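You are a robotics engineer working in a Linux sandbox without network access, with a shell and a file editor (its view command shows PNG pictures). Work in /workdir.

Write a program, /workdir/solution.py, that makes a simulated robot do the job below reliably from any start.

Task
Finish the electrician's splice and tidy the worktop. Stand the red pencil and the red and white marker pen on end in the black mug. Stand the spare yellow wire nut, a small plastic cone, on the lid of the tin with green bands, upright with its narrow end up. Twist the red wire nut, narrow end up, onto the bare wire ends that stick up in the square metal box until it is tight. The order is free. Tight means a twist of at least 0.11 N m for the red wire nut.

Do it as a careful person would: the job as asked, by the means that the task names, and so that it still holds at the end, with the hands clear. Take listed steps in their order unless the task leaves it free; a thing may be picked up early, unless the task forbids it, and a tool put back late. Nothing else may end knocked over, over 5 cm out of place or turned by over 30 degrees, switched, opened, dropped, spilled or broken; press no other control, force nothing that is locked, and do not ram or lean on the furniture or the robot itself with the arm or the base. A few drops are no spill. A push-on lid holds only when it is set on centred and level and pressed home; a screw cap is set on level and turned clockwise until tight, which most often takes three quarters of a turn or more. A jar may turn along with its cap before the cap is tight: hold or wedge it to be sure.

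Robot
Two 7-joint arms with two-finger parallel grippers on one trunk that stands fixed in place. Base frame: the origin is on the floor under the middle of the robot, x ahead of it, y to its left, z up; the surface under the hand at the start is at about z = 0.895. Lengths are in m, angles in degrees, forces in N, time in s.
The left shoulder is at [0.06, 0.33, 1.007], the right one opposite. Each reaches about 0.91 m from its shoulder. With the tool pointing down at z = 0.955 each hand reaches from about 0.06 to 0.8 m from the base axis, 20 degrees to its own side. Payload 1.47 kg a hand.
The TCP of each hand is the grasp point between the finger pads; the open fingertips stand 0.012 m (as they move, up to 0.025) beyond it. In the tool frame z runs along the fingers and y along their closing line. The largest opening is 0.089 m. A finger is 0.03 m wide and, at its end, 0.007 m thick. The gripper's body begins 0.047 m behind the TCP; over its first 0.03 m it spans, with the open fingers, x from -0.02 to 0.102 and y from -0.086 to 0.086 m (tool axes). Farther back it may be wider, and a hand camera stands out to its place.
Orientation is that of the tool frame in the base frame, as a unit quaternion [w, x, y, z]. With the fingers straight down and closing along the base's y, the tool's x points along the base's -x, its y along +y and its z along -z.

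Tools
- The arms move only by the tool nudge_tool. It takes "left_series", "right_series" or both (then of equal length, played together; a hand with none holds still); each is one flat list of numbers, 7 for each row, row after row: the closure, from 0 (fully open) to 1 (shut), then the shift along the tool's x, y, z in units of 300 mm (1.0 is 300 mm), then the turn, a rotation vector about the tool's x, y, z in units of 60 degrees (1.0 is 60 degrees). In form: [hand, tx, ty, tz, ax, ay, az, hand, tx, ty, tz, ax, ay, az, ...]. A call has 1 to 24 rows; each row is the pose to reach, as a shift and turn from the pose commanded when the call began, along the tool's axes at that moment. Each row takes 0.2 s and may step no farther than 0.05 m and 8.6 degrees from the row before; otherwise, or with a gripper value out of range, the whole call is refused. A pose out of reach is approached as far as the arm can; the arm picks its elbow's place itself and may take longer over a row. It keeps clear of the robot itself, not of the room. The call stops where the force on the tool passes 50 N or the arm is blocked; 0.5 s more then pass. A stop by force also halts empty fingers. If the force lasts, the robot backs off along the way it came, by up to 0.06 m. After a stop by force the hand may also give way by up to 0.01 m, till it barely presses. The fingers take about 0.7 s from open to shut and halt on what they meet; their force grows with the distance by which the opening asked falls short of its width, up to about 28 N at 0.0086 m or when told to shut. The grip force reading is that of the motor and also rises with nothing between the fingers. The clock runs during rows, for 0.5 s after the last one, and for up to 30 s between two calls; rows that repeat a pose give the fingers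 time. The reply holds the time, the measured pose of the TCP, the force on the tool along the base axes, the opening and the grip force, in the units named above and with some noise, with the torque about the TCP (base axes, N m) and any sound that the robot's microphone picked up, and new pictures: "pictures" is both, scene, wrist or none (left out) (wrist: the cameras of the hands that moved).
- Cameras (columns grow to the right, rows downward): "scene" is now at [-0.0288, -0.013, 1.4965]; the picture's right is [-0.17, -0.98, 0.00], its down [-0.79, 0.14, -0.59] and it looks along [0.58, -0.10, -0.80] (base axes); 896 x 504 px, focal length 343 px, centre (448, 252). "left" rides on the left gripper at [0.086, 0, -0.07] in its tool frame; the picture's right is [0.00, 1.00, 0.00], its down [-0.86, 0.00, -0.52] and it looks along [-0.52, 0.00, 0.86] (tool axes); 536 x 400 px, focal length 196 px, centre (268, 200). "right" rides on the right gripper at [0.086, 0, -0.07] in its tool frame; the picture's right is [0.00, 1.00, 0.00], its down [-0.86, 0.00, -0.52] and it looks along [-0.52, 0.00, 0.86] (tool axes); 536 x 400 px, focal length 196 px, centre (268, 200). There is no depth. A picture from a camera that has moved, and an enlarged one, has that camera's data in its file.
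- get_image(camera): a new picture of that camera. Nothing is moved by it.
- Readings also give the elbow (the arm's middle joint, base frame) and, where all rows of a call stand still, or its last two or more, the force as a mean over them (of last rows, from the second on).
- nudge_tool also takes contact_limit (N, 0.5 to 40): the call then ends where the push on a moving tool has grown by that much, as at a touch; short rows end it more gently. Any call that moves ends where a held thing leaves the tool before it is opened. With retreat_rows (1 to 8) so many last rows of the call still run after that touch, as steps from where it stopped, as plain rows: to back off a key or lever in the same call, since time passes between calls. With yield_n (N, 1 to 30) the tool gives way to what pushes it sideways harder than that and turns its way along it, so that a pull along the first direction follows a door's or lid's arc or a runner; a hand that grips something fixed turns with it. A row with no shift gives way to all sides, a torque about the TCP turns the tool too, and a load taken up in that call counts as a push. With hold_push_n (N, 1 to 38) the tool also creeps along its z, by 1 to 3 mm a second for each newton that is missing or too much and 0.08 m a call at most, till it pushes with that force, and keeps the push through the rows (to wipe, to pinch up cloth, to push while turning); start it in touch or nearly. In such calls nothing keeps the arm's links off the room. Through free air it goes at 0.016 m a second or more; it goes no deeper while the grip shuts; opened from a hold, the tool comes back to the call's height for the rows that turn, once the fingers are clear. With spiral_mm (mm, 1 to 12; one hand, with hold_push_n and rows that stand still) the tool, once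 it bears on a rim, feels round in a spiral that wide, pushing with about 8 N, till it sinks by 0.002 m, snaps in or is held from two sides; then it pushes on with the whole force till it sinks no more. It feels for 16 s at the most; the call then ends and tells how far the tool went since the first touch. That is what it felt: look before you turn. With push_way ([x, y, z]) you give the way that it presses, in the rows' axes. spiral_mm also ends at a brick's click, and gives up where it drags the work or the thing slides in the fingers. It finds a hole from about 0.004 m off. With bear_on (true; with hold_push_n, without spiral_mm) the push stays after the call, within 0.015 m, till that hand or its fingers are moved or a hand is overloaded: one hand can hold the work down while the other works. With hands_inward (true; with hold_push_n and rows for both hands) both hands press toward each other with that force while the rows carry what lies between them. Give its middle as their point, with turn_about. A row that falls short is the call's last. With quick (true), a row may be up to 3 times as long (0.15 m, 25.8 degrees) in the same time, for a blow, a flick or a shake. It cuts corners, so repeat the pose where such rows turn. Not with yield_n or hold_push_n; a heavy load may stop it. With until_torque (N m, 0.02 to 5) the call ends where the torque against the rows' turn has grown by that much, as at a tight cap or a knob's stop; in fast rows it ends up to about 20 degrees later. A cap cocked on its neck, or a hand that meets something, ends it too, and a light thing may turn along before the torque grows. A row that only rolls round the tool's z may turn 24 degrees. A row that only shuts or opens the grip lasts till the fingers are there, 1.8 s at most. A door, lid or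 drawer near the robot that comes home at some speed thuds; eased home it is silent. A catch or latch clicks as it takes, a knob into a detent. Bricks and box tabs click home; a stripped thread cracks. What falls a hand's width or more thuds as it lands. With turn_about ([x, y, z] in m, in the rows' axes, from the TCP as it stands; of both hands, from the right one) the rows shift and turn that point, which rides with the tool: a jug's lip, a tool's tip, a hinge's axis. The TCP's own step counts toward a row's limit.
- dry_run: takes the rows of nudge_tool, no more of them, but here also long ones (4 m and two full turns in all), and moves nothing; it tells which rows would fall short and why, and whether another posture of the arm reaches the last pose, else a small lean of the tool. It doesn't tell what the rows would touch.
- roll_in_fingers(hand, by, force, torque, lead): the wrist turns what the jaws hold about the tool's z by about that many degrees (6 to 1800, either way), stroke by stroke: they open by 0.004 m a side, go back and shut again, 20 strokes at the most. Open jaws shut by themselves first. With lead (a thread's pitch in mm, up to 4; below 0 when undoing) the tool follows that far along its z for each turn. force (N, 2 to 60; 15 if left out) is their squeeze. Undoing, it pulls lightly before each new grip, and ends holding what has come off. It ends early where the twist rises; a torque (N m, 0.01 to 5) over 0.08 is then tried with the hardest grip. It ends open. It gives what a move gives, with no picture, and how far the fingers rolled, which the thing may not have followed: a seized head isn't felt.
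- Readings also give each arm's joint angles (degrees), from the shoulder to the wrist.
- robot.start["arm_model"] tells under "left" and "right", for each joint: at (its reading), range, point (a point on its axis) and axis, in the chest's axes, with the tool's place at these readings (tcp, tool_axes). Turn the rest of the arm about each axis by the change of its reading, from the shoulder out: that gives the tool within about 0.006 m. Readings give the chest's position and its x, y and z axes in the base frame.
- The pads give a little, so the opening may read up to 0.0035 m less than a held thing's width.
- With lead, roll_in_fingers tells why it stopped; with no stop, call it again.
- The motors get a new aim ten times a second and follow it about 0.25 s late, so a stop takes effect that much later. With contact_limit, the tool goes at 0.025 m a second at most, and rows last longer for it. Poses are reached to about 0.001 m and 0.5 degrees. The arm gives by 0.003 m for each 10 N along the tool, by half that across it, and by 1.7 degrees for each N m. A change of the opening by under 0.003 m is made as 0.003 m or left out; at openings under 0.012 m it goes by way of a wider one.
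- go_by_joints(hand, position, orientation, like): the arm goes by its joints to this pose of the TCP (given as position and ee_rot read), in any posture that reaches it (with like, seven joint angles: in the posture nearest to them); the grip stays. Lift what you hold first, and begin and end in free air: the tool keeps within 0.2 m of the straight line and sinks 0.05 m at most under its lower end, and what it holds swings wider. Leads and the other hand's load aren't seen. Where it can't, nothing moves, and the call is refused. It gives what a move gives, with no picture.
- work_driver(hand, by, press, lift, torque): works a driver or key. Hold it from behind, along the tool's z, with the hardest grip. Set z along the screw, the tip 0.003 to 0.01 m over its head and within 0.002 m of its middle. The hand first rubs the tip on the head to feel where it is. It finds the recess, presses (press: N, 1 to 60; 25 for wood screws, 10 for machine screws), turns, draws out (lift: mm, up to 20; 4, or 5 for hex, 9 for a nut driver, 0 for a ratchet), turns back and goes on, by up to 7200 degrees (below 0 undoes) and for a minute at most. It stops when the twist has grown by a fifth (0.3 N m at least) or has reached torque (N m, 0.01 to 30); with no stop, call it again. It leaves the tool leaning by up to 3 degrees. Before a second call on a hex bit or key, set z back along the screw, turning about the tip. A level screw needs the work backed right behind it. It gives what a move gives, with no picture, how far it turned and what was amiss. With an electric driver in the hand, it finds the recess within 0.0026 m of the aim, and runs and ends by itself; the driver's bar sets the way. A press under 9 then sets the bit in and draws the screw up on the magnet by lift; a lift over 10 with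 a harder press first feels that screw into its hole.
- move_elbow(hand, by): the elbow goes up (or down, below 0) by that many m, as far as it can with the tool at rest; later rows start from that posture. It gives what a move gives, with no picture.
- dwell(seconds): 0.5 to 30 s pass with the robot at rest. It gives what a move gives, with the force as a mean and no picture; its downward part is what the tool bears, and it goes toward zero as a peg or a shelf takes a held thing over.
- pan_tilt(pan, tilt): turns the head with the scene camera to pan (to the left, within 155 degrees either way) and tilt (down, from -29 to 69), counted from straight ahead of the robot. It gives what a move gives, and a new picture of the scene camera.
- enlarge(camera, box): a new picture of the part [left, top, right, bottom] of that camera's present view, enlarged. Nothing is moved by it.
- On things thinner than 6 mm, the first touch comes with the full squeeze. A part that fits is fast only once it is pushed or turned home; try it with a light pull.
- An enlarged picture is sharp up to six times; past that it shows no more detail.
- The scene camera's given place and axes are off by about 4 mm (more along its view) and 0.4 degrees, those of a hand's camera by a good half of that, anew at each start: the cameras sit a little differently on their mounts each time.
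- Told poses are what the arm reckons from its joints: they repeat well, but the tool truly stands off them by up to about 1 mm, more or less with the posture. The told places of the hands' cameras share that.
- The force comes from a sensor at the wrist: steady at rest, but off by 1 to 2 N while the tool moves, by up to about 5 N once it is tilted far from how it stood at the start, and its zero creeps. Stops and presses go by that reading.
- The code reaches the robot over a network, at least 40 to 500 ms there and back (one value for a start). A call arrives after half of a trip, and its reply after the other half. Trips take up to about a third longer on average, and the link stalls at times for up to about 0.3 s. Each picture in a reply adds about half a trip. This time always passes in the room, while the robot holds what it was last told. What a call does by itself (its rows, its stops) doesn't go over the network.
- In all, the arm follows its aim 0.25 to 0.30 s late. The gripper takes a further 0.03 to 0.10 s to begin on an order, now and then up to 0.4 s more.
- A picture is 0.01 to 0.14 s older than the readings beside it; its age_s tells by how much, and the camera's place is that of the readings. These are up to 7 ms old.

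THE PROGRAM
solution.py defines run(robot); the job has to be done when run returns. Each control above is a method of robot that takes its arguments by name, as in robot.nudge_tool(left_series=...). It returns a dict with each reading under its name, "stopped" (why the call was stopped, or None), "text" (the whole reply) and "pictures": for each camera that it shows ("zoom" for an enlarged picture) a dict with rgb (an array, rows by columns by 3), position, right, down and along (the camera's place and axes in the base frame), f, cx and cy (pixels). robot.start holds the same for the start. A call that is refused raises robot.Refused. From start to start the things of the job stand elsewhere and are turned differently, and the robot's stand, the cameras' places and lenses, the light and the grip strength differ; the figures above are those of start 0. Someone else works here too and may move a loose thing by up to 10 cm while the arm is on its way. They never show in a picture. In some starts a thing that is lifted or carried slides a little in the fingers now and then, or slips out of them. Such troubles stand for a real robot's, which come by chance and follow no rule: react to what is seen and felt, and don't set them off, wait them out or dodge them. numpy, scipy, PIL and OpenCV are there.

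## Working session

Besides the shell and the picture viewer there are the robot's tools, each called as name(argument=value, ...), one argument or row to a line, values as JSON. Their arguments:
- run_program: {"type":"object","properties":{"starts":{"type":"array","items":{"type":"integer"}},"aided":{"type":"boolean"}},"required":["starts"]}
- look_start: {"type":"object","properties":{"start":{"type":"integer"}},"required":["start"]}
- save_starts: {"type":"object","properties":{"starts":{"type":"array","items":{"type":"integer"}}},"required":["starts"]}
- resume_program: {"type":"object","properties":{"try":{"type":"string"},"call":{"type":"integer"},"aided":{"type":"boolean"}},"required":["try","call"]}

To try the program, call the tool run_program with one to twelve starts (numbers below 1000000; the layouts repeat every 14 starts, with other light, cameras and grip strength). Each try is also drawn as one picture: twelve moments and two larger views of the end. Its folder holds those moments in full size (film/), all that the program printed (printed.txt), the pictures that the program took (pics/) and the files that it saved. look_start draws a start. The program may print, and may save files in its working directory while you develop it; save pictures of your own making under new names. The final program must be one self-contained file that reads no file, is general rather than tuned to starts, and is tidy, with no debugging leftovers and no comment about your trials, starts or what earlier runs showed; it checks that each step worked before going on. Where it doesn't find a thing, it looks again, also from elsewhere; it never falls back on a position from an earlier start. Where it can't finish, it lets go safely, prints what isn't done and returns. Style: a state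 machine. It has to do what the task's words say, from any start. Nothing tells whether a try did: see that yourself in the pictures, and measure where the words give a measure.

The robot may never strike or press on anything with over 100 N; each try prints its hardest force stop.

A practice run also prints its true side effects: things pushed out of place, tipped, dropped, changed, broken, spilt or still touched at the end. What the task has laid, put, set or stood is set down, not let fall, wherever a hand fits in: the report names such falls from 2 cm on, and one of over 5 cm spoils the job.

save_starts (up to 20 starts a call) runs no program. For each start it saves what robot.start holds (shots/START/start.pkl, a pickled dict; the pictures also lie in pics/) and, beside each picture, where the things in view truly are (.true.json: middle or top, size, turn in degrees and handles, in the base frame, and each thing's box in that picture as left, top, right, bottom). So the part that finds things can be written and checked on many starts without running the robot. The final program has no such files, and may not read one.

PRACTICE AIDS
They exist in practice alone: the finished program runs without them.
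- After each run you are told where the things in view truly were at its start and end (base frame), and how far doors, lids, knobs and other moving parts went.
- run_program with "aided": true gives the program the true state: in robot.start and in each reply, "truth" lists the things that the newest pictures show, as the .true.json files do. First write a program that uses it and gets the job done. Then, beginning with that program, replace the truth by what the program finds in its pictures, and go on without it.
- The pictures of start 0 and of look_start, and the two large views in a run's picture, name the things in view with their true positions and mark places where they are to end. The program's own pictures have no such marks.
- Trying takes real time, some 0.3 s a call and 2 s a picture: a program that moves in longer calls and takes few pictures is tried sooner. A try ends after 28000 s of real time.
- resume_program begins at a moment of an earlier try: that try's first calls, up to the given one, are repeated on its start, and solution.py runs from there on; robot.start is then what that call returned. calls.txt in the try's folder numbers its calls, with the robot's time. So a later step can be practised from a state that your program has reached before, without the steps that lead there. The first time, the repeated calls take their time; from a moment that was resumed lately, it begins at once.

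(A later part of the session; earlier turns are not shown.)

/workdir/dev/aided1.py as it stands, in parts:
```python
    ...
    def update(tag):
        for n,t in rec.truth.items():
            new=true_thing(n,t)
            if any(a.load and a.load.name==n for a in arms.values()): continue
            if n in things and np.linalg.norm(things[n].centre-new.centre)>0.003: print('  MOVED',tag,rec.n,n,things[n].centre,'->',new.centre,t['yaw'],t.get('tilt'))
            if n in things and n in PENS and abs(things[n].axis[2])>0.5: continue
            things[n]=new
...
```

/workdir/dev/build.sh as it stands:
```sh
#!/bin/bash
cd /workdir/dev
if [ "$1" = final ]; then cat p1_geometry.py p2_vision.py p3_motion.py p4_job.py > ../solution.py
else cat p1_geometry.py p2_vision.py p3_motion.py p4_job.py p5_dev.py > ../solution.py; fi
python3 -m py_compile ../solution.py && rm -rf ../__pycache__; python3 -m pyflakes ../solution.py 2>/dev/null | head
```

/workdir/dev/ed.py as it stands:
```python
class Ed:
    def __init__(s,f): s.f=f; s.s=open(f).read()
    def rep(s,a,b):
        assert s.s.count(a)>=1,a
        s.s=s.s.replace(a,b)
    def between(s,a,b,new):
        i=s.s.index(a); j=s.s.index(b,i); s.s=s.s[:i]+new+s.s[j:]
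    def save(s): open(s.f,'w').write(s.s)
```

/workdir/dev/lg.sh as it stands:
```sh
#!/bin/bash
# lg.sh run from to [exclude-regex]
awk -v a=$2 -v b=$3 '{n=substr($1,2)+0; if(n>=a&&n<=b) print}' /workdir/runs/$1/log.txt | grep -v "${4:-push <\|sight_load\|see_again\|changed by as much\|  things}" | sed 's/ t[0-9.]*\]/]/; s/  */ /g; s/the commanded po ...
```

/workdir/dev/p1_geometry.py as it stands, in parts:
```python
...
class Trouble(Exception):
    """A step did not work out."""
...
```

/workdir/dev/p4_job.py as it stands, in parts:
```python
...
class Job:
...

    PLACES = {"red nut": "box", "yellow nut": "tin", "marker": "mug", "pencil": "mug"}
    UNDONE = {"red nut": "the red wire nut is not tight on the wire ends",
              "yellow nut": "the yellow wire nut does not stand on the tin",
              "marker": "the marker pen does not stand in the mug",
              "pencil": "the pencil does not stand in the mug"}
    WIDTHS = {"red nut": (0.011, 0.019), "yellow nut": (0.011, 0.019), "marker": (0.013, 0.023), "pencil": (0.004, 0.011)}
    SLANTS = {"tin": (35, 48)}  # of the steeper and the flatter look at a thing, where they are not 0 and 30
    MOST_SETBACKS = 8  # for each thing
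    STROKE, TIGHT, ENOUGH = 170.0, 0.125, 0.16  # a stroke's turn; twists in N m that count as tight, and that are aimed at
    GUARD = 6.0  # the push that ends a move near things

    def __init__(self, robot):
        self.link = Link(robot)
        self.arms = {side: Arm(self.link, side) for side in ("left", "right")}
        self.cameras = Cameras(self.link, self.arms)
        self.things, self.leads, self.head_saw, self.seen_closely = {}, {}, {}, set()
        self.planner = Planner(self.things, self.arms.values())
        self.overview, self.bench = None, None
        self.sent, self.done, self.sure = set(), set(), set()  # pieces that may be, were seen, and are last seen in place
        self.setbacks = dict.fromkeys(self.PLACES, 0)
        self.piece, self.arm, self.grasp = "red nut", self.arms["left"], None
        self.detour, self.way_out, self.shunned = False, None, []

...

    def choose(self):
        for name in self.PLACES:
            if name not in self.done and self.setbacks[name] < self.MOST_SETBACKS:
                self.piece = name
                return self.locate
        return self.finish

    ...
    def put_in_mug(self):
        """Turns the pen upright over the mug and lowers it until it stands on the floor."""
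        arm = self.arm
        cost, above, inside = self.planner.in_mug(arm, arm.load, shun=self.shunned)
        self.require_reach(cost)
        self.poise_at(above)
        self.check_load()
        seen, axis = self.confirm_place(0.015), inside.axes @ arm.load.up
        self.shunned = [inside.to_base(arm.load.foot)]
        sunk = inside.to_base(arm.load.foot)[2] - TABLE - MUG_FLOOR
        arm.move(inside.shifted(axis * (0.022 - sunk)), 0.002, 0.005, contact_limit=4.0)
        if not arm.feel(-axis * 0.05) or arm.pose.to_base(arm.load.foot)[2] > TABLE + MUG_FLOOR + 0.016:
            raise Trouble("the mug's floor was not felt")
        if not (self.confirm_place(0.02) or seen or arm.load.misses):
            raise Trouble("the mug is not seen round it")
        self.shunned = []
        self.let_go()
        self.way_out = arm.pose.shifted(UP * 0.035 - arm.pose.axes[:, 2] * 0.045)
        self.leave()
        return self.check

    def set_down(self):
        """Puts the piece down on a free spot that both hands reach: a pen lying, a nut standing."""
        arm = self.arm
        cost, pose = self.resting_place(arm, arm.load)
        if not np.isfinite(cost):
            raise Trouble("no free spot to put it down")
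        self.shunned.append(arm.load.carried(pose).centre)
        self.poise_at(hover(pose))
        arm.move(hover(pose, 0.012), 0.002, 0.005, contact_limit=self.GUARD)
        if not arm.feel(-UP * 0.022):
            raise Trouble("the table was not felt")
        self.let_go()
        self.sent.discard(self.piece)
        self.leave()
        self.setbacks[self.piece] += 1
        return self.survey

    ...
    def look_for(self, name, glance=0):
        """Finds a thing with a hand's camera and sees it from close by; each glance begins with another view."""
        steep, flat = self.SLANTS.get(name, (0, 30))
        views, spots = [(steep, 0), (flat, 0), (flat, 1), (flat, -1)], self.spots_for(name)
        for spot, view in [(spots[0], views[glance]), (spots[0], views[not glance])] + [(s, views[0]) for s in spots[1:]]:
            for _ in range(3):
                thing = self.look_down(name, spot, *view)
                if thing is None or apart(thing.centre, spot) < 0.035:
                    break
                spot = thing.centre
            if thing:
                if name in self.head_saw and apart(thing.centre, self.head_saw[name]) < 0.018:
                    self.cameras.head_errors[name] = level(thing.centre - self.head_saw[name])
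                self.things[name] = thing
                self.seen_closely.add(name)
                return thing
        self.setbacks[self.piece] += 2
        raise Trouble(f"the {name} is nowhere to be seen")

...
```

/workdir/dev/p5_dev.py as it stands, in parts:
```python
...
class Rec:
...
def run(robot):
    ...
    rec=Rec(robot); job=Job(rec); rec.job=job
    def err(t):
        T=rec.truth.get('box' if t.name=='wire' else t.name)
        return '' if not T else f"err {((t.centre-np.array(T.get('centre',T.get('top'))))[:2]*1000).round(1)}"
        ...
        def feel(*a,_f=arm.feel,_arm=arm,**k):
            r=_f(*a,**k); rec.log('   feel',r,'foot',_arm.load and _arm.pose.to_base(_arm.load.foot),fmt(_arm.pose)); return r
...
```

run_program(
  starts=[32,38,40,22,42,43,44,45,46,47,48,49],
  aided=true,
)

```text
start 32: the program ran to its end; ended at 299 s after 204 calls; force stops 0; side effects: none; picture: runs/016_start32/film.png
truly, at the start (base frame, m): pencil middle [0.664, -0.017, 0.899], turned 76.0 degrees; mug2 top [0.687, 0.521, 0.902], turned -148.0 degrees; marker pen middle [0.662, 0.306, 0.904], turned -89.0 degrees; yellow wire nut middle [0.557, 0.042, 0.908], turned 16.0 degrees; enamel tin middle [0.551, -0.132, 0.955], turned 113.0 degrees; junction box middle [0.517, 0.253, 0.925], turned 90.0 degrees; red wire nut middle [0.57, 0.1, 0.908], turned 180.0 degrees; long driver bit middle [0.735, -0.1, 0.898], turned -92.0 degrees
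truly, at the end (base frame, m): pencil middle [0.684, 0.502, 0.973], turned -94.0 degrees; mug2 top [0.687, 0.521, 0.902], turned -148.0 degrees; marker pen middle [0.699, 0.507, 0.968], turned -55.0 degrees; yellow wire nut middle [0.551, -0.132, 1.028], turned 2.0 degrees; enamel tin middle [0.551, -0.132, 0.955], turned 113.0 degrees; junction box middle [0.517, 0.253, 0.925], turned 92.0 degrees
truly, parts that move: flat battery release tab slides from 0 (shut) to 2 (open) mm: -0 at the start, -0 to -0 on the way, -0 at the end; peninsula end upper drawer slides from 0 (shut) to 434 (open) mm: 0 at the start, 0 to 0 on the way, 0 at the end; driver battery release tab slides from 0 (shut) to 2 (open) mm: -0 at the start, -0 to -0 on the way, -0 at the end; peninsula middle first door turns from 0 (shut) to 100 (open) degrees: 0 at the start, 0 to 0 on the way, 0 at the end; impact driver direction slider slides from 0 (shut) to 8 (open) mm: 0 at the start, 0 to 0 on the way, 0 at the end; charged battery release tab slides from 0 (shut) to 2 (open) mm: -0 at the start, -0 to -0 on the way, -0 at the end
The job is done.

start 38: the program ran to its end; ended at 353 s after 221 calls; force stops 0; side effects: none; picture: runs/016_start38/film.png
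truly, at the start (base frame, m): pencil middle [0.564, -0.107, 0.899], turned 91.0 degrees; mug2 top [0.639, 0.269, 0.902], turned 87.0 degrees; marker pen middle [0.52, 0.25, 0.904], turned 72.0 degrees; yellow wire nut middle [0.45, -0.338, 0.908], turned -170.0 degrees; enamel tin middle [0.553, -0.305, 0.955], turned -93.0 degrees; junction box middle [0.653, 0.098, 0.925], turned -112.0 degrees; red wire nut middle [0.52, 0.1, 0.908], turned -180.0 degrees; spare mug middle [0.64, 0.287, 0.942], turned 87.0 degrees
truly, at the end (base frame, m): pencil middle [0.626, 0.251, 0.975], turned -96.0 degrees; mug2 top [0.639, 0.269, 0.902], turned 87.0 degrees; marker pen middle [0.641, 0.253, 0.967], turned 81.0 degrees; yellow wire nut middle [0.552, -0.302, 1.028], turned 22.0 degrees; enamel tin middle [0.553, -0.305, 0.955], turned -93.0 degrees; junction box middle [0.654, 0.097, 0.925], turned -111.0 degrees
truly, parts that move: peninsula end upper drawer slides from 0 (shut) to 434 (open) mm: 0 at the start, 0 to 0 on the way, 0 at the end; flat battery release tab slides from 0 (shut) to 2 (open) mm: -0 at the start, -0 to -0 on the way, -0 at the end; impact driver direction slider slides from 0 (shut) to 8 (open) mm: 0 at the start, 0 to 0 on the way, 0 at the end; driver battery release tab slides from 0 (shut) to 2 (open) mm: -0 at the start, -0 to -0 on the way, -0 at the end; peninsula middle second door turns from 0 (shut) to 100 (open) degrees: 0 at the start, 0 to 0 on the way, 0 at the end; fourth hinge screw slides from 0 (shut) to 13 (open) mm: 13 at the start, 13 to 13 on the way, 13 at the end; cordless drill direction slider slides from 0 (shut) to 8 (open) mm: 0 at the start, 0 to 0 on the way, 0 at the end
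yellow nut: the yellow nut is no longer where it was
The job is done.

start 40: the program ran to its end; ended at 306 s after 200 calls; force stops 0; side effects: none; picture: runs/016_start40/film.png
truly, at the start (base frame, m): pencil middle [0.476, 0.187, 0.899], turned 86.0 degrees; mug2 top [0.587, 0.27, 0.902], turned 86.0 degrees; marker pen middle [0.554, 0.467, 0.904], turned -41.0 degrees; yellow wire nut middle [0.522, -0.215, 0.908], turned 76.0 degrees; enamel tin middle [0.559, -0.359, 0.955], turned -69.0 degrees; junction box middle [0.621, 0.151, 0.925], turned -164.0 degrees; red wire nut middle [0.52, 0.15, 0.908], turned 180.0 degrees; long driver bit middle [0.685, -0.05, 0.898], turned -92.0 degrees; spare mug middle [0.588, 0.288, 0.942], turned 86.0 degrees; brass knob middle [0.7, -0.23, 0.91], turned 180.0 degrees
truly, at the end (base frame, m): pencil middle [0.571, 0.259, 0.984], turned 92.0 degrees; mug2 top [0.587, 0.27, 0.902], turned 86.0 degrees; marker pen middle [0.582, 0.253, 0.968], turned 71.0 degrees; yellow wire nut middle [0.558, -0.359, 1.028], turned 62.0 degrees; enamel tin middle [0.559, -0.359, 0.955], turned -69.0 degrees; junction box middle [0.622, 0.151, 0.925], turned -165.0 degrees
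truly, parts that move: flat battery release tab slides from 0 (shut) to 2 (open) mm: -0 at the start, -0 to -0 on the way, -0 at the end; peninsula end upper drawer slides from 0 (shut) to 434 (open) mm: 0 at the start, 0 to 0 on the way, 0 at the end; driver battery release tab slides from 0 (shut) to 2 (open) mm: -0 at the start, -0 to -0 on the way, -0 at the end; impact driver direction slider slides from 0 (shut) to 8 (open) mm: 0 at the start, 0 to 0 on the way, 0 at the end; impact driver trigger slides from 0 (shut) to 8 (open) mm: -0 at the start, -0 to -0 on the way, -0 at the end; cordless drill direction slider slides from 0 (shut) to 8 (open) mm: 0 at the start, 0 to 0 on the way, 0 at the end; drill battery release tab slides from 0 (shut) to 2 (open) mm: -0 at the start, -0 to -0 on the way, -0 at the end; peninsula end second drawer slides from 0 (shut) to 434 (open) mm: 0 at the start, 0 to 0 on the way, 0 at the end
The job is done.

start 22: the program ran to its end; ended at 367 s after 221 calls; force stops 0; side effects: none; picture: runs/016_start22/film.png
truly, at the start (base frame, m): pencil middle [0.622, -0.062, 0.899], turned 95.0 degrees; mug2 top [0.541, 0.333, 0.902], turned 83.0 degrees; marker pen middle [0.681, 0.431, 0.904], turned 76.0 degrees; yellow wire nut middle [0.578, -0.089, 0.908], turned -166.0 degrees; enamel tin middle [0.511, -0.265, 0.955], turned 107.0 degrees; junction box middle [0.672, 0.135, 0.925], turned 91.0 degrees; spare mug middle [0.543, 0.351, 0.942], turned 83.0 degrees; red wire nut middle [0.57, 0.1, 0.908], turned 180.0 degrees
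truly, at the end (base frame, m): pencil middle [0.524, 0.319, 0.975], turned -110.0 degrees; mug2 top [0.541, 0.333, 0.902], turned 83.0 degrees; marker pen middle [0.538, 0.317, 0.967], turned 73.0 degrees; yellow wire nut middle [0.511, -0.262, 1.028], turned -169.0 degrees; enamel tin middle [0.511, -0.265, 0.955], turned 107.0 degrees; junction box middle [0.674, 0.134, 0.925], turned 92.0 degrees
truly, parts that move: flat battery release tab slides from 0 (shut) to 2 (open) mm: -0 at the start, -0 to -0 on the way, -0 at the end; peninsula end upper drawer slides from 0 (shut) to 434 (open) mm: 0 at the start, 0 to 0 on the way, 0 at the end; driver battery release tab slides from 0 (shut) to 2 (open) mm: -0 at the start, -0 to -0 on the way, -0 at the end; peninsula middle first door turns from 0 (shut) to 100 (open) degrees: 0 at the start, 0 to 0 on the way, 0 at the end; impact driver direction slider slides from 0 (shut) to 8 (open) mm: 0 at the start, 0 to 0 on the way, 0 at the end; peninsula end second drawer slides from 0 (shut) to 434 (open) mm: 0 at the start, 0 to 0 on the way, 0 at the end
yellow nut: the yellow nut is no longer where it was
The job is done.

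start 42: the program ran to its end; ended at 312 s after 224 calls; force stops 0; side effects: none; picture: runs/016_start42/film.png
truly, at the start (base frame, m): pencil middle [0.384, -0.253, 0.899], turned -108.0 degrees; mug2 top [0.496, 0.421, 0.902], turned 103.0 degrees; marker pen middle [0.456, 0.223, 0.904], turned 70.0 degrees; yellow wire nut middle [0.51, -0.395, 0.908], turned -92.0 degrees; enamel tin middle [0.63, -0.475, 0.955], turned -28.0 degrees; junction box middle [0.593, 0.02, 0.925], turned -161.0 degrees; red wire nut middle [0.47, 0.05, 0.908], turned 180.0 degrees; long driver bit middle [0.635, -0.15, 0.898], turned -92.0 degrees; spare mug middle [0.492, 0.438, 0.942], turned 103.0 degrees; brass knob middle [0.65, -0.33, 0.91], turned 180.0 degrees
truly, at the end (base frame, m): pencil middle [0.492, 0.403, 0.973], turned 61.0 degrees; mug2 top [0.496, 0.421, 0.902], turned 103.0 degrees; marker pen middle [0.479, 0.427, 0.967], turned -28.0 degrees; yellow wire nut middle [0.63, -0.474, 1.028], turned -63.0 degrees; enamel tin middle [0.63, -0.475, 0.955], turned -28.0 degrees; junction box middle [0.593, 0.021, 0.925], turned -160.0 degrees; spare mug middle [0.492, 0.438, 0.942], turned 103.0 degrees
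truly, parts that move: flat battery release tab slides from 0 (shut) to 2 (open) mm: -0 at the start, -0 to -0 on the way, -0 at the end; peninsula end upper drawer slides from 0 (shut) to 434 (open) mm: 0 at the start, 0 to 0 on the way, 0 at the end; driver battery release tab slides from 0 (shut) to 2 (open) mm: -0 at the start, -0 to -0 on the way, -0 at the end; impact driver direction slider slides from 0 (shut) to 8 (open) mm: 0 at the start, 0 to 0 on the way, 0 at the end; impact driver trigger slides from 0 (shut) to 8 (open) mm: -0 at the start, -0 to -0 on the way, -0 at the end; third hinge screw slides from 0 (shut) to 13 (open) mm: 13 at the start, 13 to 13 on the way, 13 at the end; drill battery release tab slides from 0 (shut) to 2 (open) mm: -0 at the start, -0 to -0 on the way, -0 at the end; cordless drill direction slider slides from 0 (shut) to 8 (open) mm: 0 at the start, 0 to 0 on the way, 0 at the end
marker: the left hand was stopped: stopped in row 4 (left hand): the held thing left the tool; the commanded pose is now the measured one
The job is done.

start 43: the program ran to its end; ended at 456 s after 303 calls; force stops 0; side effects: none; picture: runs/016_start43/film.png
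truly, at the start (base frame, m): pencil middle [0.487, -0.233, 0.899], turned -147.0 degrees; mug2 top [0.605, 0.328, 0.902], turned 8.0 degrees; marker pen middle [0.519, 0.354, 0.904], turned 79.0 degrees; yellow wire nut middle [0.603, -0.109, 0.908], turned -98.0 degrees; enamel tin middle [0.566, -0.014, 0.955], turned 96.0 degrees; junction box middle [0.622, 0.168, 0.925], turned 178.0 degrees; red wire nut middle [0.52, 0.1, 0.908], turned 180.0 degrees; long driver bit middle [0.685, -0.1, 0.898], turned -92.0 degrees; spare mug middle [0.623, 0.33, 0.942], turned 8.0 degrees
truly, at the end (base frame, m): pencil middle [0.617, 0.343, 0.974], turned 42.0 degrees; mug2 top [0.605, 0.328, 0.902], turned 8.0 degrees; marker pen middle [0.605, 0.31, 0.968], turned -110.0 degrees; yellow wire nut middle [0.565, -0.012, 1.028], turned -113.0 degrees; enamel tin middle [0.566, -0.014, 0.955], turned 96.0 degrees; junction box middle [0.623, 0.167, 0.925], turned 179.0 degrees
truly, parts that move: flat battery release tab slides from 0 (shut) to 2 (open) mm: -0 at the start, -0 to -0 on the way, -0 at the end; peninsula end upper drawer slides from 0 (shut) to 434 (open) mm: 0 at the start, 0 to 0 on the way, 0 at the end; second hinge screw slides from 0 (shut) to 13 (open) mm: 0 at the start, 0 to 0 on the way, 0 at the end; first hinge screw slides from 0 (shut) to 13 (open) mm: 0 at the start, 0 to 0 on the way, 0 at the end; driver battery release tab slides from 0 (shut) to 2 (open) mm: -0 at the start, -0 to -0 on the way, -0 at the end; impact driver direction slider slides from 0 (shut) to 8 (open) mm: 0 at the start, 0 to 0 on the way, 0 at the end; peninsula end second drawer slides from 0 (shut) to 434 (open) mm: 0 at the start, 0 to 0 on the way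, 0 at the end; peninsula middle second door turns from 0 (shut) to 100 (open) degrees: 0 at the start, 0 to 0 on the way, 0 at the end
pencil: the mug's floor was not felt
pencil: the mug's floor was not felt
The job is done.

start 44: the program ran to its end; ended at 334 s after 219 calls; force stops 0; side effects: none; picture: runs/016_start44/film.png
truly, at the start (base frame, m): pencil middle [0.594, -0.062, 0.899], turned -138.0 degrees; mug2 top [0.468, 0.412, 0.902], turned 59.0 degrees; marker pen middle [0.601, 0.141, 0.904], turned 101.0 degrees; yellow wire nut middle [0.498, -0.304, 0.908], turned 28.0 degrees; enamel tin middle [0.606, -0.327, 0.955], turned -3.0 degrees; junction box middle [0.622, 0.356, 0.925], turned -88.0 degrees; red wire nut middle [0.52, 0.1, 0.908], turned 180.0 degrees; spare mug middle [0.477, 0.427, 0.942], turned 59.0 degrees
truly, at the end (base frame, m): pencil middle [0.474, 0.393, 0.974], turned -85.0 degrees; mug2 top [0.468, 0.412, 0.902], turned 59.0 degrees; marker pen middle [0.453, 0.403, 0.968], turned -149.0 degrees; yellow wire nut middle [0.603, -0.334, 1.028], turned -47.0 degrees; enamel tin middle [0.606, -0.327, 0.955], turned -3.0 degrees; junction box middle [0.623, 0.356, 0.925], turned -85.0 degrees; spare mug middle [0.477, 0.427, 0.942], turned 59.0 degrees
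truly, parts that move: flat battery release tab slides from 0 (shut) to 2 (open) mm: -0 at the start, -0 to -0 on the way, -0 at the end; peninsula end upper drawer slides from 0 (shut) to 434 (open) mm: 0 at the start, 0 to 0 on the way, 0 at the end; third hinge screw slides from 0 (shut) to 13 (open) mm: 13 at the start, 13 to 13 on the way, 13 at the end; impact driver direction slider slides from 0 (shut) to 8 (open) mm: 0 at the start, 0 to 0 on the way, 0 at the end; fourth hinge screw slides from 0 (shut) to 13 (open) mm: 13 at the start, 13 to 13 on the way, 13 at the end; impact driver trigger slides from 0 (shut) to 8 (open) mm: -0 at the start, -0 to -0 on the way, -0 at the end; driver battery release tab slides from 0 (shut) to 2 (open) mm: -0 at the start, -0 to -0 on the way, -0 at the end; peninsula middle second door turns from 0 (shut) to 100 (open) degrees: 0 at the start, 0 to 0 on the way, 0 at the end
marker: the marker is no longer where it was
The job is done.

start 45: the program ran to its end; ended at 306 s after 189 calls; force stops 0; side effects: none; picture: runs/016_start45/film.png
truly, at the start (base frame, m): pencil middle [0.58, 0.026, 0.899], turned -33.0 degrees; mug2 top [0.589, 0.312, 0.902], turned -89.0 degrees; marker pen middle [0.553, 0.413, 0.904], turned 153.0 degrees; yellow wire nut middle [0.504, -0.108, 0.908], turned 58.0 degrees; enamel tin middle [0.566, -0.298, 0.955], turned 99.0 degrees; junction box middle [0.65, 0.14, 0.925], turned 180.0 degrees; red wire nut middle [0.52, 0.1, 0.908], turned 180.0 degrees; spare mug middle [0.589, 0.294, 0.942], turned -89.0 degrees
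truly, at the end (base frame, m): pencil middle [0.602, 0.295, 0.974], turned 100.0 degrees; mug2 top [0.589, 0.312, 0.902], turned -89.0 degrees; marker pen middle [0.589, 0.293, 0.968], turned -101.0 degrees; yellow wire nut middle [0.566, -0.3, 1.028], turned -2.0 degrees; enamel tin middle [0.566, -0.298, 0.955], turned 99.0 degrees; junction box middle [0.651, 0.14, 0.925], turned -180.0 degrees
truly, parts that move: flat battery release tab slides from 0 (shut) to 2 (open) mm: -0 at the start, -0 to -0 on the way, -0 at the end; peninsula end upper drawer slides from 0 (shut) to 434 (open) mm: 0 at the start, 0 to 0 on the way, 0 at the end; impact driver direction slider slides from 0 (shut) to 8 (open) mm: 0 at the start, 0 to 0 on the way, 0 at the end; driver battery release tab slides from 0 (shut) to 2 (open) mm: -0 at the start, -0 to -0 on the way, -0 at the end; peninsula middle first door turns from 0 (shut) to 100 (open) degrees: 0 at the start, 0 to 0 on the way, 0 at the end; fourth hinge screw slides from 0 (shut) to 13 (open) mm: 13 at the start, 13 to 13 on the way, 13 at the end; cordless drill direction slider slides from 0 (shut) to 8 (open) mm: 0 at the start, 0 to 0 on the way, 0 at the end; third hinge screw slides from 0 (shut) to 13 (open) mm: 13 at the start, 13 to 13 on the way, 13 at the end
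The job is done.

start 46: the program ran to its end; ended at 586 s after 373 calls; force stops 0; side effects: none; picture: runs/016_start46/film.png
truly, at the start (base frame, m): pencil middle [0.664, -0.017, 0.899], turned 76.0 degrees; mug2 top [0.687, 0.521, 0.902], turned -148.0 degrees; marker pen middle [0.662, 0.306, 0.904], turned -89.0 degrees; yellow wire nut middle [0.557, 0.042, 0.908], turned 16.0 degrees; enamel tin middle [0.551, -0.132, 0.955], turned 113.0 degrees; junction box middle [0.517, 0.253, 0.925], turned 90.0 degrees; red wire nut middle [0.57, 0.1, 0.908], turned 180.0 degrees
truly, at the end (base frame, m): pencil middle [0.676, 0.53, 0.988], turned 161.0 degrees; mug2 top [0.687, 0.521, 0.902], turned -148.0 degrees; marker pen middle [0.699, 0.506, 0.968], turned -44.0 degrees; yellow wire nut middle [0.55, -0.131, 1.028], turned 20.0 degrees; enamel tin middle [0.551, -0.132, 0.955], turned 113.0 degrees; junction box middle [0.518, 0.252, 0.925], turned 91.0 degrees
truly, parts that move: flat battery release tab slides from 0 (shut) to 2 (open) mm: -0 at the start, -0 to -0 on the way, -0 at the end; peninsula end upper drawer slides from 0 (shut) to 434 (open) mm: 0 at the start, 0 to 0 on the way, 0 at the end; driver battery release tab slides from 0 (shut) to 2 (open) mm: -0 at the start, -0 to -0 on the way, -0 at the end; peninsula middle first door turns from 0 (shut) to 100 (open) degrees: 0 at the start, 0 to 0 on the way, 0 at the end; impact driver direction slider slides from 0 (shut) to 8 (open) mm: 0 at the start, 0 to 0 on the way, 0 at the end
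red nut: the left hand was stopped: stopped in row 4 (left hand): the held thing left the tool; the commanded pose is now the measured one
red nut: no hand can take it where it lies
red nut: the right hand was stopped: stopped in row 4 (right hand): the held thing left the tool; the commanded pose is now the measured one
The job is done.

start 47: the program ran to its end; ended at 308 s after 227 calls; force stops 0; side effects: none; picture: runs/016_start47/film.png
truly, at the start (base frame, m): pencil middle [0.459, 0.044, 0.899], turned -93.0 degrees; mug2 top [0.713, 0.334, 0.902], turned -149.0 degrees; marker pen middle [0.61, 0.477, 0.904], turned 41.0 degrees; yellow wire nut middle [0.594, -0.07, 0.908], turned -179.0 degrees; enamel tin middle [0.619, -0.34, 0.955], turned 60.0 degrees; junction box middle [0.516, 0.253, 0.925], turned 177.0 degrees; red wire nut middle [0.57, 0.15, 0.908], turned -180.0 degrees; long driver bit middle [0.735, -0.05, 0.898], turned -92.0 degrees
truly, at the end (base frame, m): pencil middle [0.707, 0.347, 0.988], turned 108.0 degrees; mug2 top [0.713, 0.334, 0.902], turned -149.0 degrees; marker pen middle [0.719, 0.317, 0.968], turned 102.0 degrees; yellow wire nut middle [0.621, -0.34, 1.028], turned 151.0 degrees; enamel tin middle [0.619, -0.34, 0.955], turned 60.0 degrees; junction box middle [0.518, 0.254, 0.925], turned 179.0 degrees
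truly, parts that move: peninsula end upper drawer slides from 0 (shut) to 434 (open) mm: 0 at the start, 0 to 0 on the way, 0 at the end; flat battery release tab slides from 0 (shut) to 2 (open) mm: -0 at the start, -0 to -0 on the way, -0 at the end; driver battery release tab slides from 0 (shut) to 2 (open) mm: -0 at the start, -0 to -0 on the way, -0 at the end; impact driver direction slider slides from 0 (shut) to 8 (open) mm: 0 at the start, 0 to 0 on the way, 0 at the end; impact driver trigger slides from 0 (shut) to 8 (open) mm: -0 at the start, -0 to -0 on the way, -0 at the end; drill battery release tab slides from 0 (shut) to 2 (open) mm: -0 at the start, -0 to -0 on the way, -0 at the end; cordless drill direction slider slides from 0 (shut) to 8 (open) mm: 0 at the start, 0 to 0 on the way, 0 at the end; peninsula middle first door turns from 0 (shut) to 100 (open) degrees: 0 at the start, 0 to 0 on the way, 0 at the end
yellow nut: the yellow nut is no longer where it was
The job is done.

start 48: the program ran to its end; ended at 271 s after 193 calls; force stops 0; side effects: none; picture: runs/016_start48/film.png
truly, at the start (base frame, m): pencil middle [0.603, -0.181, 0.899], turned -1.0 degrees; mug2 top [0.459, 0.295, 0.902], turned -16.0 degrees; marker pen middle [0.643, 0.073, 0.904], turned -151.0 degrees; yellow wire nut middle [0.658, -0.287, 0.908], turned 122.0 degrees; enamel tin middle [0.525, -0.305, 0.955], turned 105.0 degrees; junction box middle [0.65, 0.19, 0.925], turned 180.0 degrees; red wire nut middle [0.52, 0.15, 0.908], turned -180.0 degrees; spare mug middle [0.476, 0.29, 0.942], turned -16.0 degrees
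truly, at the end (base frame, m): pencil middle [0.462, 0.277, 0.973], turned 95.0 degrees; mug2 top [0.459, 0.295, 0.902], turned -16.0 degrees; marker pen middle [0.443, 0.285, 0.968], turned -151.0 degrees; yellow wire nut middle [0.529, -0.305, 1.028], turned 106.0 degrees; enamel tin middle [0.525, -0.305, 0.955], turned 105.0 degrees; junction box middle [0.652, 0.192, 0.925], turned -178.0 degrees
truly, parts that move: flat battery release tab slides from 0 (shut) to 2 (open) mm: -0 at the start, -0 to -0 on the way, -0 at the end; peninsula end upper drawer slides from 0 (shut) to 434 (open) mm: 0 at the start, 0 to 0 on the way, 0 at the end; impact driver direction slider slides from 0 (shut) to 8 (open) mm: 0 at the start, 0 to 0 on the way, 0 at the end; impact driver trigger slides from 0 (shut) to 8 (open) mm: -0 at the start, -0 to -0 on the way, -0 at the end; driver battery release tab slides from 0 (shut) to 2 (open) mm: -0 at the start, -0 to -0 on the way, -0 at the end; cordless drill direction slider slides from 0 (shut) to 8 (open) mm: 0 at the start, 0 to 0 on the way, 0 at the end; fourth hinge screw slides from 0 (shut) to 13 (open) mm: 13 at the start, 13 to 13 on the way, 13 at the end; third hinge screw slides from 0 (shut) to 13 (open) mm: 13 at the start, 13 to 13 on the way, 13 at the end
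The job is done.

start 49: the program ran to its end; ended at 307 s after 190 calls; force stops 0; side effects: none; picture: runs/016_start49/film.png
truly, at the start (base frame, m): pencil middle [0.516, -0.097, 0.899], turned -28.0 degrees; mug2 top [0.658, 0.488, 0.902], turned -100.0 degrees; marker pen middle [0.545, 0.335, 0.904], turned -2.0 degrees; yellow wire nut middle [0.466, -0.386, 0.908], turned -100.0 degrees; enamel tin middle [0.624, -0.236, 0.955], turned 59.0 degrees; junction box middle [0.509, 0.195, 0.925], turned -87.0 degrees; red wire nut middle [0.57, 0.05, 0.908], turned 180.0 degrees
truly, at the end (base frame, m): pencil middle [0.676, 0.479, 0.973], turned 131.0 degrees; mug2 top [0.658, 0.488, 0.902], turned -100.0 degrees; marker pen middle [0.666, 0.473, 0.968], turned 118.0 degrees; yellow wire nut middle [0.626, -0.235, 1.028], turned -84.0 degrees; enamel tin middle [0.624, -0.236, 0.955], turned 59.0 degrees; junction box middle [0.51, 0.195, 0.925], turned -89.0 degrees
truly, parts that move: peninsula end upper drawer slides from 0 (shut) to 434 (open) mm: 0 at the start, 0 to 0 on the way, 0 at the end; peninsula middle second door turns from 0 (shut) to 100 (open) degrees: 0 at the start, 0 to 0 on the way, 0 at the end; impact driver direction slider slides from 0 (shut) to 8 (open) mm: 0 at the start, 0 to 0 on the way, 0 at the end; third hinge screw slides from 0 (shut) to 13 (open) mm: 13 at the start, 13 to 13 on the way, 13 at the end; second hinge screw slides from 0 (shut) to 13 (open) mm: 0 at the start, 0 to 0 on the way, 0 at the end; first hinge screw slides from 0 (shut) to 13 (open) mm: 0 at the start, 0 to 0 on the way, 0 at the end; driver battery release tab slides from 0 (shut) to 2 (open) mm: -0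 at the start, -0 to -0 on the way, -0 at the end; flat battery release tab slides from 0 (shut) to 2 (open) mm: -0 at the start, -0 to -0 on the way, -0 at the end
The job is done.
```

```bash
cd /workdir; python3 dev/sm.py 016 700; W=190 dev/lg.sh 016_start43 170 305 'push <\|  things\|carried at\|see_again\|changed by as'
```

```text
016_start22 [221 t365.4 92:MOVED yellow nut 79; 93:the yellow nut is no longer where it was
016_start32 [204 t298.2 
016_start38 [221 t351.3 96:MOVED yellow nut 50; 97:the yellow nut is no longer where it was
016_start40 [200 t305.2 53:MOVED box 4
016_start42 [224 t311.1 139:the held thing left the tool; the commande
016_start43 [303 t455.0 180:set_down pencil right; 215:MOVED pencil 55; 217:MOVED pencil 10; 228:the mug's floor was not felt; 243:the mug's floor was not felt; 244:set_down pencil left; 281:edge
016_start44 [219 t332.9 134:MOVED marker 90; 135:the marker is no longer where it was
016_start45 [189 t304.4 
016_start46 [372 t584.5 37:the held thing left the tool; the commande; 54:no hand can take it where it lies; 83:the held thing left the tool; the commande; 129:set_down red nut left; 165:set_down red nut left; 348:REFUSED go_by_joints it found no way there; nothing moved [-40.  34.  11.  34.  36.  94. 117.] [0.658 0.546 1.
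016_start47 [227 t307.2 100:MOVED yellow nut 99; 101:the yellow nut is no longer where it was; 202:edge
016_start48 [193 t270.8 
016_start49 [190 t305.3 102:edge; 169:edge
[174] fit <pencil [ 0.485 -0.235 0.899] ax [0.84 0.54 0. ] s0.94 err [-1.6 -2.2]>
[176] STATE grip pencil right q [ 10 -23 -2 142 4 52 -27]
[178] feel True foot None <pose [ 0.438 -0.265 0.922] yaw 33 tilt 10>
[180] STATE carry pencil right q [ 10 -23 -2 143 4 52 -27]
[180] STATE set_down pencil right q [ 10 -23 -2 143 4 52 -27]
[183] feel True foot [ 0.6469 -0.1807 0.899 ] <pose [ 0.505 -0.18 0.922] yaw -0 tilt 10>
[185] STATE survey pencil right q [ 30 -7 -10 127 -6 50 24]
[194] STATE locate pencil right q [-52 -18 -4 93 -1 105 -66]
[199] look_down <mug [0.609 0.33 0.895] ax [0.99 0.13 0. ] s0.78 err [4. 2.2]>
[200] fit <marker [0.608 0.309 0.971] ax [-0.12 -0.3 0.95] s0.88 err [ 4.4 -1.8]>
[200] look_at_place None
[204] look_down <pencil [ 0.56 -0.18 0.899] ax [1. 0.02 0. ] s0.95 err [-2.3 -0.6]>
[206] grasp (left, <pose [ 0.5 -0.181 0.924] yaw 1 tilt 35>, 0.0635, False)
[206] STATE approach pencil left q [-51 -18 -4 92 -1 105 -65]
[212] fit <pencil [ 0.559 -0.178 0.899] ax [1. 0.02 0. ] s0.93 err [-3.5 1. ]>
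[214] STATE grip pencil left q [ 61 27 -5 89 -36 50 78]
[215] TRUTH moved pencil [0.562, -0.179, 0.899] -> [ 0.508 -0.169 0.899] -179.0 0 since 214
[216] feel True foot None <pose [ 0.499 -0.18 0.924] yaw 1 tilt 35>
[217] TRUTH moved pencil [0.508, -0.169, 0.899] -> [ 0.509 -0.179 0.899] -175.0 3 since 216
[218] STATE carry pencil left q [ 61 27 -5 89 -36 50 78]
[218] STATE put_in_mug pencil left q [ 61 27 -5 89 -36 50 78]
[223] TRUTH in hand pencil [-39.9 -0.4 -27.3] tilt 81 thought -80 w 0.0076
[223] find left ()
[224] TRUTH in hand pencil [-39.9 -0.4 -27.3] tilt 81 thought -80 w 0.0076
[224] find scene (<mug [0.606 0.329 0.895] ax [0.5 0.87 0. ] s0.74 err [1.1 0.8]>, <mug [0.606 0.329 0.895] ax [0.5 0.87 0. ] s0.74 err [1. 1.]>)
[224] confirm_place True
[228] feel False foot [0.5956 0.3491 0.8743] <pose [0.596 0.349 1.022] yaw 100 tilt -45>
[228] TROUBLE the mug's floor was not felt
[228] STATE recover pencil left q [-12 14 -8 99 47 82 66]
[229] STATE carry pencil left q [-12 15 -7 70 47 100 87]
[232] TRUTH in hand pencil [-40.9 0.4 -27.9] tilt 21 thought -20 w 0.0076
[233] TRUTH in hand pencil [-40.9 0.4 -27.9] tilt 21 thought -20 w 0.0076
[233] look_down <mug [0.606 0.329 0.895] ax [-0.06 -1. 0. ] s0.68 err [1.1 1.4]>
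[234] TRUTH in hand pencil [-40.9 0.4 -27.9] tilt 21 thought -20 w 0.0076
[234] fit <marker [0.604 0.305 0.974] ax [0. 0.01 1. ] s0.68 err [-0.2 -6.4]>
[234] look_at_place None
[234] STATE put_in_mug pencil left q [ 3 -11 -2 114 -1 62 0]
[238] TRUTH in hand pencil [-40.8 -0.3 -27.7] tilt 91 thought -90 w 0.0076
[238] find left ()
[239] TRUTH in hand pencil [-40.8 -0.3 -27.7] tilt 91 thought -90 w 0.0076
[239] find scene (<mug [0.605 0.328 0.895] ax [0.5 0.87 0. ] s0.75 err [0.3 0.2]>, <mug [0.605 0.329 0.895] ax [0.5 0.87 0. ] s0.75 err [0.3 0.5]>)
[239] confirm_place True
[243] feel False foot [0.6066 0.3354 0.8741] <pose [0.601 0.36 1.019] yaw 100 tilt -55>
[243] TROUBLE the mug's floor was not felt
[243] STATE recover pencil left q [-31 19 8 97 51 84 62]
[244] STATE carry pencil left q [-32 19 8 69 52 103 84]
[244] STATE set_down pencil left q [-32 19 8 69 52 103 84]
[250] feel True foot [ 0.6161 -0.1199 0.8997] <pose [ 0.471 -0.12 0.924] yaw 0 tilt 35>
[252] STATE survey pencil left q [ 59 14 -5 107 -40 44 81]
[262] STATE locate pencil left q [-52 -18 -4 92 -1 105 -66]
[266] look_down <mug [0.606 0.329 0.895] ax [-0.16 -0.99 0. ] s0.74 err [1.1 1.4]>
[267] fit <marker [0.605 0.308 0.971] ax [-0.1 -0.21 0.97] s0.86 err [ 0.2 -2.1]>
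[267] look_at_place None
[271] look_down <pencil [ 0.476 -0.119 0.899] ax [-1. -0.02 0. ] s0.97 err [-5. 1.]>
[271] grasp (left, <pose [ 0.417 -0.12 0.924] yaw 1 tilt 35>, 0.1367, False)
[271] STATE approach pencil left q [ 33 2 14 100 0 63 0]
[274] fit <pencil [ 0.477 -0.119 0.899] ax [-1. -0.02 0. ] s0.94 err [-4.2 1. ]>
[275] STATE grip pencil left q [ 69 10 -9 113 -41 47 87]
[278] feel True foot None <pose [ 0.417 -0.121 0.924] yaw 1 tilt 35>
[280] STATE carry pencil left q [ 69 10 -8 112 -41 48 88]
[280] STATE put_in_mug pencil left q [ 69 10 -8 112 -41 48 88]
[286] TRUTH in hand pencil [3. 0.5 3.2] tilt 90 thought 90 w 0.0076
[286] find left ()
[287] TRUTH in hand pencil [3. 0.5 3.2] tilt 90 thought 90 w 0.0076
[287] find scene (<mug [0.606 0.329 0.895] ax [0.5 0.87 0. ] s0.75 err [0.7 0.5]>, <mug [0.607 0.329 0.895] ax [0.5 0.87 0. ] s0.75 err [1.9 1.3]>)
[287] confirm_place True
[290] feel True foot [0.5869 0.3339 0.9068] <pose [0.583 0.359 1.052] yaw 100 tilt -55>
[291] TRUTH in hand pencil [ 3.3 -0.3 3.5] tilt 90 thought 90 w 0.0076
[291] find left (<mug [0.606 0.326 0.895] ax [-0.18 0.98 0. ] s0.76 err [ 0.9 -1.8]>, <mug [0.606 0.326 0.895] ax [-0.16 0.99 0. ] s0.76 err [ 1.5 -2.1]>)
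[291] confirm_place True
[293] TRUTH moved pencil [0.592, 0.339, 0.988] -> [0.616 0.343 0.974] 43.0 95 since 292
[293] STATE check pencil left q [-30 15 0 87 51 98 68]
[298] look_down <mug [0.605 0.329 0.895] ax [-0.05 -1. 0. ] s0.73 err [0.1 1.2]>
[299] fit <marker [0.605 0.307 0.973] ax [-0.08 -0.12 0.99] s0.87 err [-0.3 -3.3]>
[299] fit <marker [0.605 0.307 0.973] ax [-0.08 -0.12 0.99] s0.87 err [-0.3 -3.3]>
[299] fit <pencil [0.623 0.349 0.985] ax [-0.26 -0.24 -0.94] s0.78 err [5.8 6. ]>
[299] look_at_place <pencil [0.623 0.349 0.985] ax [-0.26 -0.24 -0.94] s0.78 err [5.8 6. ]>
[299] STATE finish pencil left q [ -11 18 -3 76 16 90 -104]
[301] find scene (<box [0.624 0.17 0.895] ax [ 1. -0. 0.] s0.81 err [1.1 2.5]>)
[301] STATE finish red nut left q [-51 -18 -4 93 -1 105 -66]
[302] find scene (<tin [ 0.568 -0.013 0.895] ax [1. 0. 0.] s0.97 err [2. 1.]>)
[302] find scene (<yellow nut [ 0.567 -0.01 1.028] ax [0. 0. 1.] s0.76 err [2.4 1.8]>, <yellow nut [ 0.571 -0.009 1.021] ax [-0.98 -0.12 -0.13] s0.62 err [5.5 2.6]>)
[302] STATE finish yellow nut left q [-51 -18 -4 93 -1 105 -66]
[303] find scene (<mug [0.608 0.33 0.895] ax [-0.61 -0.79 0. ] s0.71 err [3. 2.]>)
[303] fit <marker [0.612 0.313 0.969] ax [-0.21 -0.34 0.92] s0.85 err [6.5 2.9]>
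[303] STATE finish marker left q [-51 -18 -4 93 -1 105 -66]
[303] STATE report marker left q [-51 -18 -4 93 -1 105 -66]
```

```bash
cd /workdir; grep -B3 -A2 EDGE runs/016_start4[79]/log.txt | cut -c1-170 | grep -v "changed by"; W=190 dev/lg.sh 016_start46 25 205 'push <\|  things\|carried at\|see_again\|changed by as'
```

```text
runs/016_start47/log.txt-[199 t266.5]    feel True foot None <pose [ 0.455 -0.025  0.923] yaw 87 tilt 45>
runs/016_start47/log.txt-[201 t269.3] STATE carry pencil left q [ 58  44  -5  59 -26 112 138]
runs/016_start47/log.txt-[201 t269.3] STATE put_in_mug pencil left q [ 58  44  -5  59 -26 112 138]
runs/016_start47/log.txt:[202 t271.6]    carried at [0.382 0.041 1.188] EDGE
runs/016_start47/log.txt-[203 t273.8]    carried at [0.489 0.097 1.16 ] 
runs/016_start47/log.txt-[204 t275.1]    carried at [0.589 0.193 1.201] 
--
runs/016_start49/log.txt-[95 t159.9] STATE grip yellow nut right q [-14 -12   6 129   1  63   6]
runs/016_start49/log.txt-[101 t169.8] STATE carry yellow nut right q [-14 -12   6 129   2  63   6]
runs/016_start49/log.txt-[101 t169.8] STATE set_on_tin yellow nut right q [-14 -12   6 129   2  63   6]
runs/016_start49/log.txt:[102 t171.2]    carried at [ 0.464 -0.384  1.069] EDGE
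runs/016_start49/log.txt-[103 t173.8]    carried at [ 0.622 -0.236  1.089] 
runs/016_start49/log.txt-[104 t173.8]   TRUTH in hand yellow nut [ 2.6  1.5 -0. ] tilt 0 thought 90 w 0.0161
--
runs/016_start49/log.txt-[166 t264.8]    feel True foot None <pose [ 0.47  -0.072  0.923] yaw -28 tilt 25>
runs/016_start49/log.txt-[168 t267.9] STATE carry pencil left q [ 37   5   9 119 -15  32  30]
runs/016_start49/log.txt-[168 t267.9] STATE put_in_mug pencil left q [ 37   5   9 119 -15  32  30]
runs/016_start49/log.txt:[169 t269.7]    carried at [ 0.453 -0.054  1.149] EDGE
runs/016_start49/log.txt-[170 t272.3]    carried at [0.637 0.172 1.19 ] 
runs/016_start49/log.txt-[171 t274.2]    carried at [0.67  0.486 1.265] 
[27] fit <red nut [0.571 0.102 0.908] ax [0. 0. 1.] s0.81 err [0.9 2.5]>
[27] sight_twice <red nut [0.57 0.1 0.908] ax [0. 0. 1.] s0.80 err [-0.1 0.2]>
[31] STATE grip red nut left q [ 24 17 0 95 0 68 -50]
[37] stopped nudge_tool stopped in row 4 (left hand): the held thing left the tool; 
[37] TROUBLE the left hand was stopped: stopped in row 4 (left hand): the held thing left the tool; 
[37] STATE recover red nut left q [ 24 18 1 94 0 69 -51]
[39] STATE survey red nut left q [ 23 17 1 91 0 72 -51]
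[47] STATE locate red nut left q [-51 -18 -4 93 -1 105 -66]
[51] look_down <box [0.516 0.253 0.895] ax [1. 0. 0.] s0.81 err [-1. 0.]>
[51] look_at_place None
[54] look_down <red nut [0.579 0.078 0.901] ax [ 0.56 -0.82 -0.13] s0.60 err [0.2 0. ]>
[54] TROUBLE no hand can take it where it lies
[54] STATE recover red nut left q [ 24 -6 2 108 0 62 0]
[55] STATE survey red nut left q [ 24 -6 2 105 0 66 0]
[63] STATE locate red nut left q [-51 -18 -4 92 -1 105 -66]
[67] look_down <box [0.517 0.253 0.895] ax [1. 0. 0.] s0.81 err [0. 0.]>
[67] look_at_place None
[70] look_down <red nut [0.581 0.079 0.901] ax [ 0.38 -0.91 -0.13] s0.60 err [1.6 1.2]>
[72] grasp (right, <pose [0.58 0.081 0.923] yaw -67 tilt -25>, 6.1336, True)
[72] STATE approach red nut right q [-51 -18 -4 93 -1 105 -65]
[77] fit <red nut [0.577 0.077 0.901] ax [ 0.5 -0.86 -0.13] s0.73 err [-2.3 -1.4]>
[79] STATE grip red nut right q [28 39 2 65 24 77 85]
[81] feel True foot None <pose [0.576 0.077 0.924] yaw -60 tilt -25>
[83] stopped nudge_tool stopped in row 4 (right hand): the held thing left the tool; 
[83] TROUBLE the right hand was stopped: stopped in row 4 (right hand): the held thing left the tool; 
[83] STATE recover red nut right q [29 39 2 65 24 78 85]
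[85] STATE survey red nut right q [28 39 2 61 24 80 86]
[94] STATE locate red nut right q [-51 -18 -4 92 -1 105 -65]
[99] look_down <box [0.52 0.254 0.895] ax [1. 0. 0.] s0.86 err [3. 1.]>
[103] look_down <box [0.519 0.256 0.895] ax [ 1. -0. 0.] s0.67 err [1.6 3.2]>
[108] look_down <box [0.517 0.256 0.895] ax [1. 0. 0.] s0.54 err [0. 3.]>
[114] look_down <box [0.516 0.254 0.895] ax [1. 0. 0.] s0.88 err [-1. 1.]>
[115] look_at_place None
[119] look_down <red nut [0.56 0.104 0.901] ax [ 0.77 -0.62 -0.12] s0.69 err [-0.4 -0.1]>
[119] grasp (left, <pose [0.558 0.105 0.923] yaw -39 tilt -25>, 2.4376, True)
[119] STATE approach red nut left q [ 23 -10 1 113 0 62 0]
[123] fit <red nut [0.557 0.106 0.901] ax [ 0.77 -0.62 -0.12] s0.56 err [-3.1 2.5]>
[125] STATE grip red nut left q [ 25 38 3 61 -7 105 -12]
[127] feel True foot None <pose [0.555 0.108 0.924] yaw -39 tilt -25>
[129] STATE carry red nut left q [ 25 40 3 59 -7 106 -11]
[129] STATE set_down red nut left q [ 25 40 3 59 -7 106 -11]
[135] feel True foot [0.5003 0.0295 0.907 ] <pose [0.485 0.021 0.922] yaw 30 tilt 52>
[137] STATE survey red nut left q [ 67 8 -14 119 -59 64 117]
[148] STATE locate red nut left q [-51 -18 -4 93 -1 105 -65]
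[152] look_down <box [0.516 0.253 0.895] ax [1. 0. 0.] s0.81 err [-1. 0.]>
[152] look_at_place None
[155] look_down <red nut [0.483 0.012 0.901] ax [-0.99 -0.09 -0.13] s0.62 err [ 0.5 -3.9]>
[155] grasp (left, <pose [0.481 0.012 0.923] yaw 5 tilt 45>, 0.8279, True)
[155] STATE approach red nut left q [ 36 -16 1 118 0 62 0]
[159] fit <red nut [0.485 0.013 0.901] ax [-0.99 0.09 -0.13] s0.69 err [ 1.6 -3.1]>
[161] STATE grip red nut left q [ 66 -5 -24 134 -69 29 93]
[163] feel True foot None <pose [0.482 0.012 0.923] yaw -5 tilt 45>
[165] STATE carry red nut left q [ 65 -5 -23 134 -69 29 93]
[165] STATE set_down red nut left q [ 65 -5 -23 134 -69 29 93]
[171] feel True foot [0.5004 0.089 0.905 ] <pose [0.508 0.075 0.924] yaw -60 tilt -32>
[173] STATE survey red nut left q [ 35 36 2 67 -14 107 -24]
[183] STATE locate red nut left q [-51 -18 -4 93 -1 105 -65]
[187] look_down <box [0.516 0.253 0.895] ax [1. 0. 0.] s0.80 err [-1. 0.]>
[187] look_at_place None
[190] look_down <red nut [0.499 0.089 0.908] ax [0. 0. 1.] s0.80 err [-0.7 0.6]>
[190] grasp (left, <pose [0.499 0.089 0.924] yaw -45 tilt 0>, 0.0938, False)
[190] STATE approach red nut left q [ 29 -21 0 122 0 63 0]
[193] fit <red nut [0.5 0.088 0.908] ax [0. 0. 1.] s0.90 err [-0.1 0.1]>
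[197] fit <red nut [0.5 0.089 0.908] ax [0. 0. 1.] s0.90 err [-0.1 0.6]>
[197] sight_twice <red nut [0.5 0.088 0.908] ax [0. 0. 1.] s0.80 err [-0.1 0.4]>
[201] STATE grip red nut left q [ 15 6 15 109 -2 65 -15]
```

```bash
cd /workdir/dev; python3 - <<'EOF'
from ed import Ed
e=Ed('p4_job.py')
e.rep("    MOST_SETBACKS = 8  # for each thing","    MOST_SETBACKS = 12  # for each thing")
e.rep('''        self.setbacks[self.piece] += 2
''','''        self.setbacks[self.piece] += self.MOST_SETBACKS // 3
''')
e.rep('''        self.setbacks = dict.fromkeys(self.PLACES, 0)
''','''        self.order, self.setbacks = list(self.PLACES), dict.fromkeys(self.PLACES, 0)
''')
e.rep('''    def choose(self):
        for name in self.PLACES:
''','''    def choose(self):
        """Takes the next piece that is neither done nor given up."""
        for name in self.order:
''')
e.rep('''        if not np.isfinite(cost):
            raise Trouble("no hand can take it where it lies")
''','''        if not np.isfinite(cost):
            self.order.sort(key=lambda name: name == piece.name)
            raise Trouble("no hand can take it where it lies; the others go first")
''')
e.rep("if not arm.feel(-axis * 0.05) or","if not arm.feel(-axis * 0.035) or")
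e.save()
e=Ed('p5_dev.py')
e.rep("    def err(t):","    job.order=['pencil','marker']; job.setbacks.update({'red nut':99,'yellow nut':99}) #EXP\n    def err(t):")
e.save()
EOF
./build.sh; grep -h "feel True foot" ../runs/01[346]_start*/log.txt | awk '{for(i=1;i<=NF;i++) if($i=="tilt") t=$(i+1); print}' | grep -v None | python3 -c "
import sys,re,numpy as np
z=[]
for l in sys.stdin:
    m=re.search(r'foot \[(.*?)\] <pose \[(.*?)\]',l); f=np.array(m[1].split(),float); p=np.array(m[2].split(),float)
    if p[2]-f[2]>0.06: z.append(round((f[2]-0.902)*1000))
print(sorted(z))"
```

```text
[-9, -7, -7, -6, -6, -6, -5, -5, -5, -5, -5, -5, -4, -4, -4, -4, -4, -3, -1, -1, 0, 0, 1, 1, 1, 1, 1, 1, 1, 1, 2, 2, 2, 2, 2, 2, 2, 2, 2, 2, 2, 2, 2, 2, 2, 2, 2, 3, 3, 3, 3, 4, 4, 4, 4, 4, 4, 4, 5, 5, 5, 5, 5, 5, 6, 6, 6, 7, 8]
```

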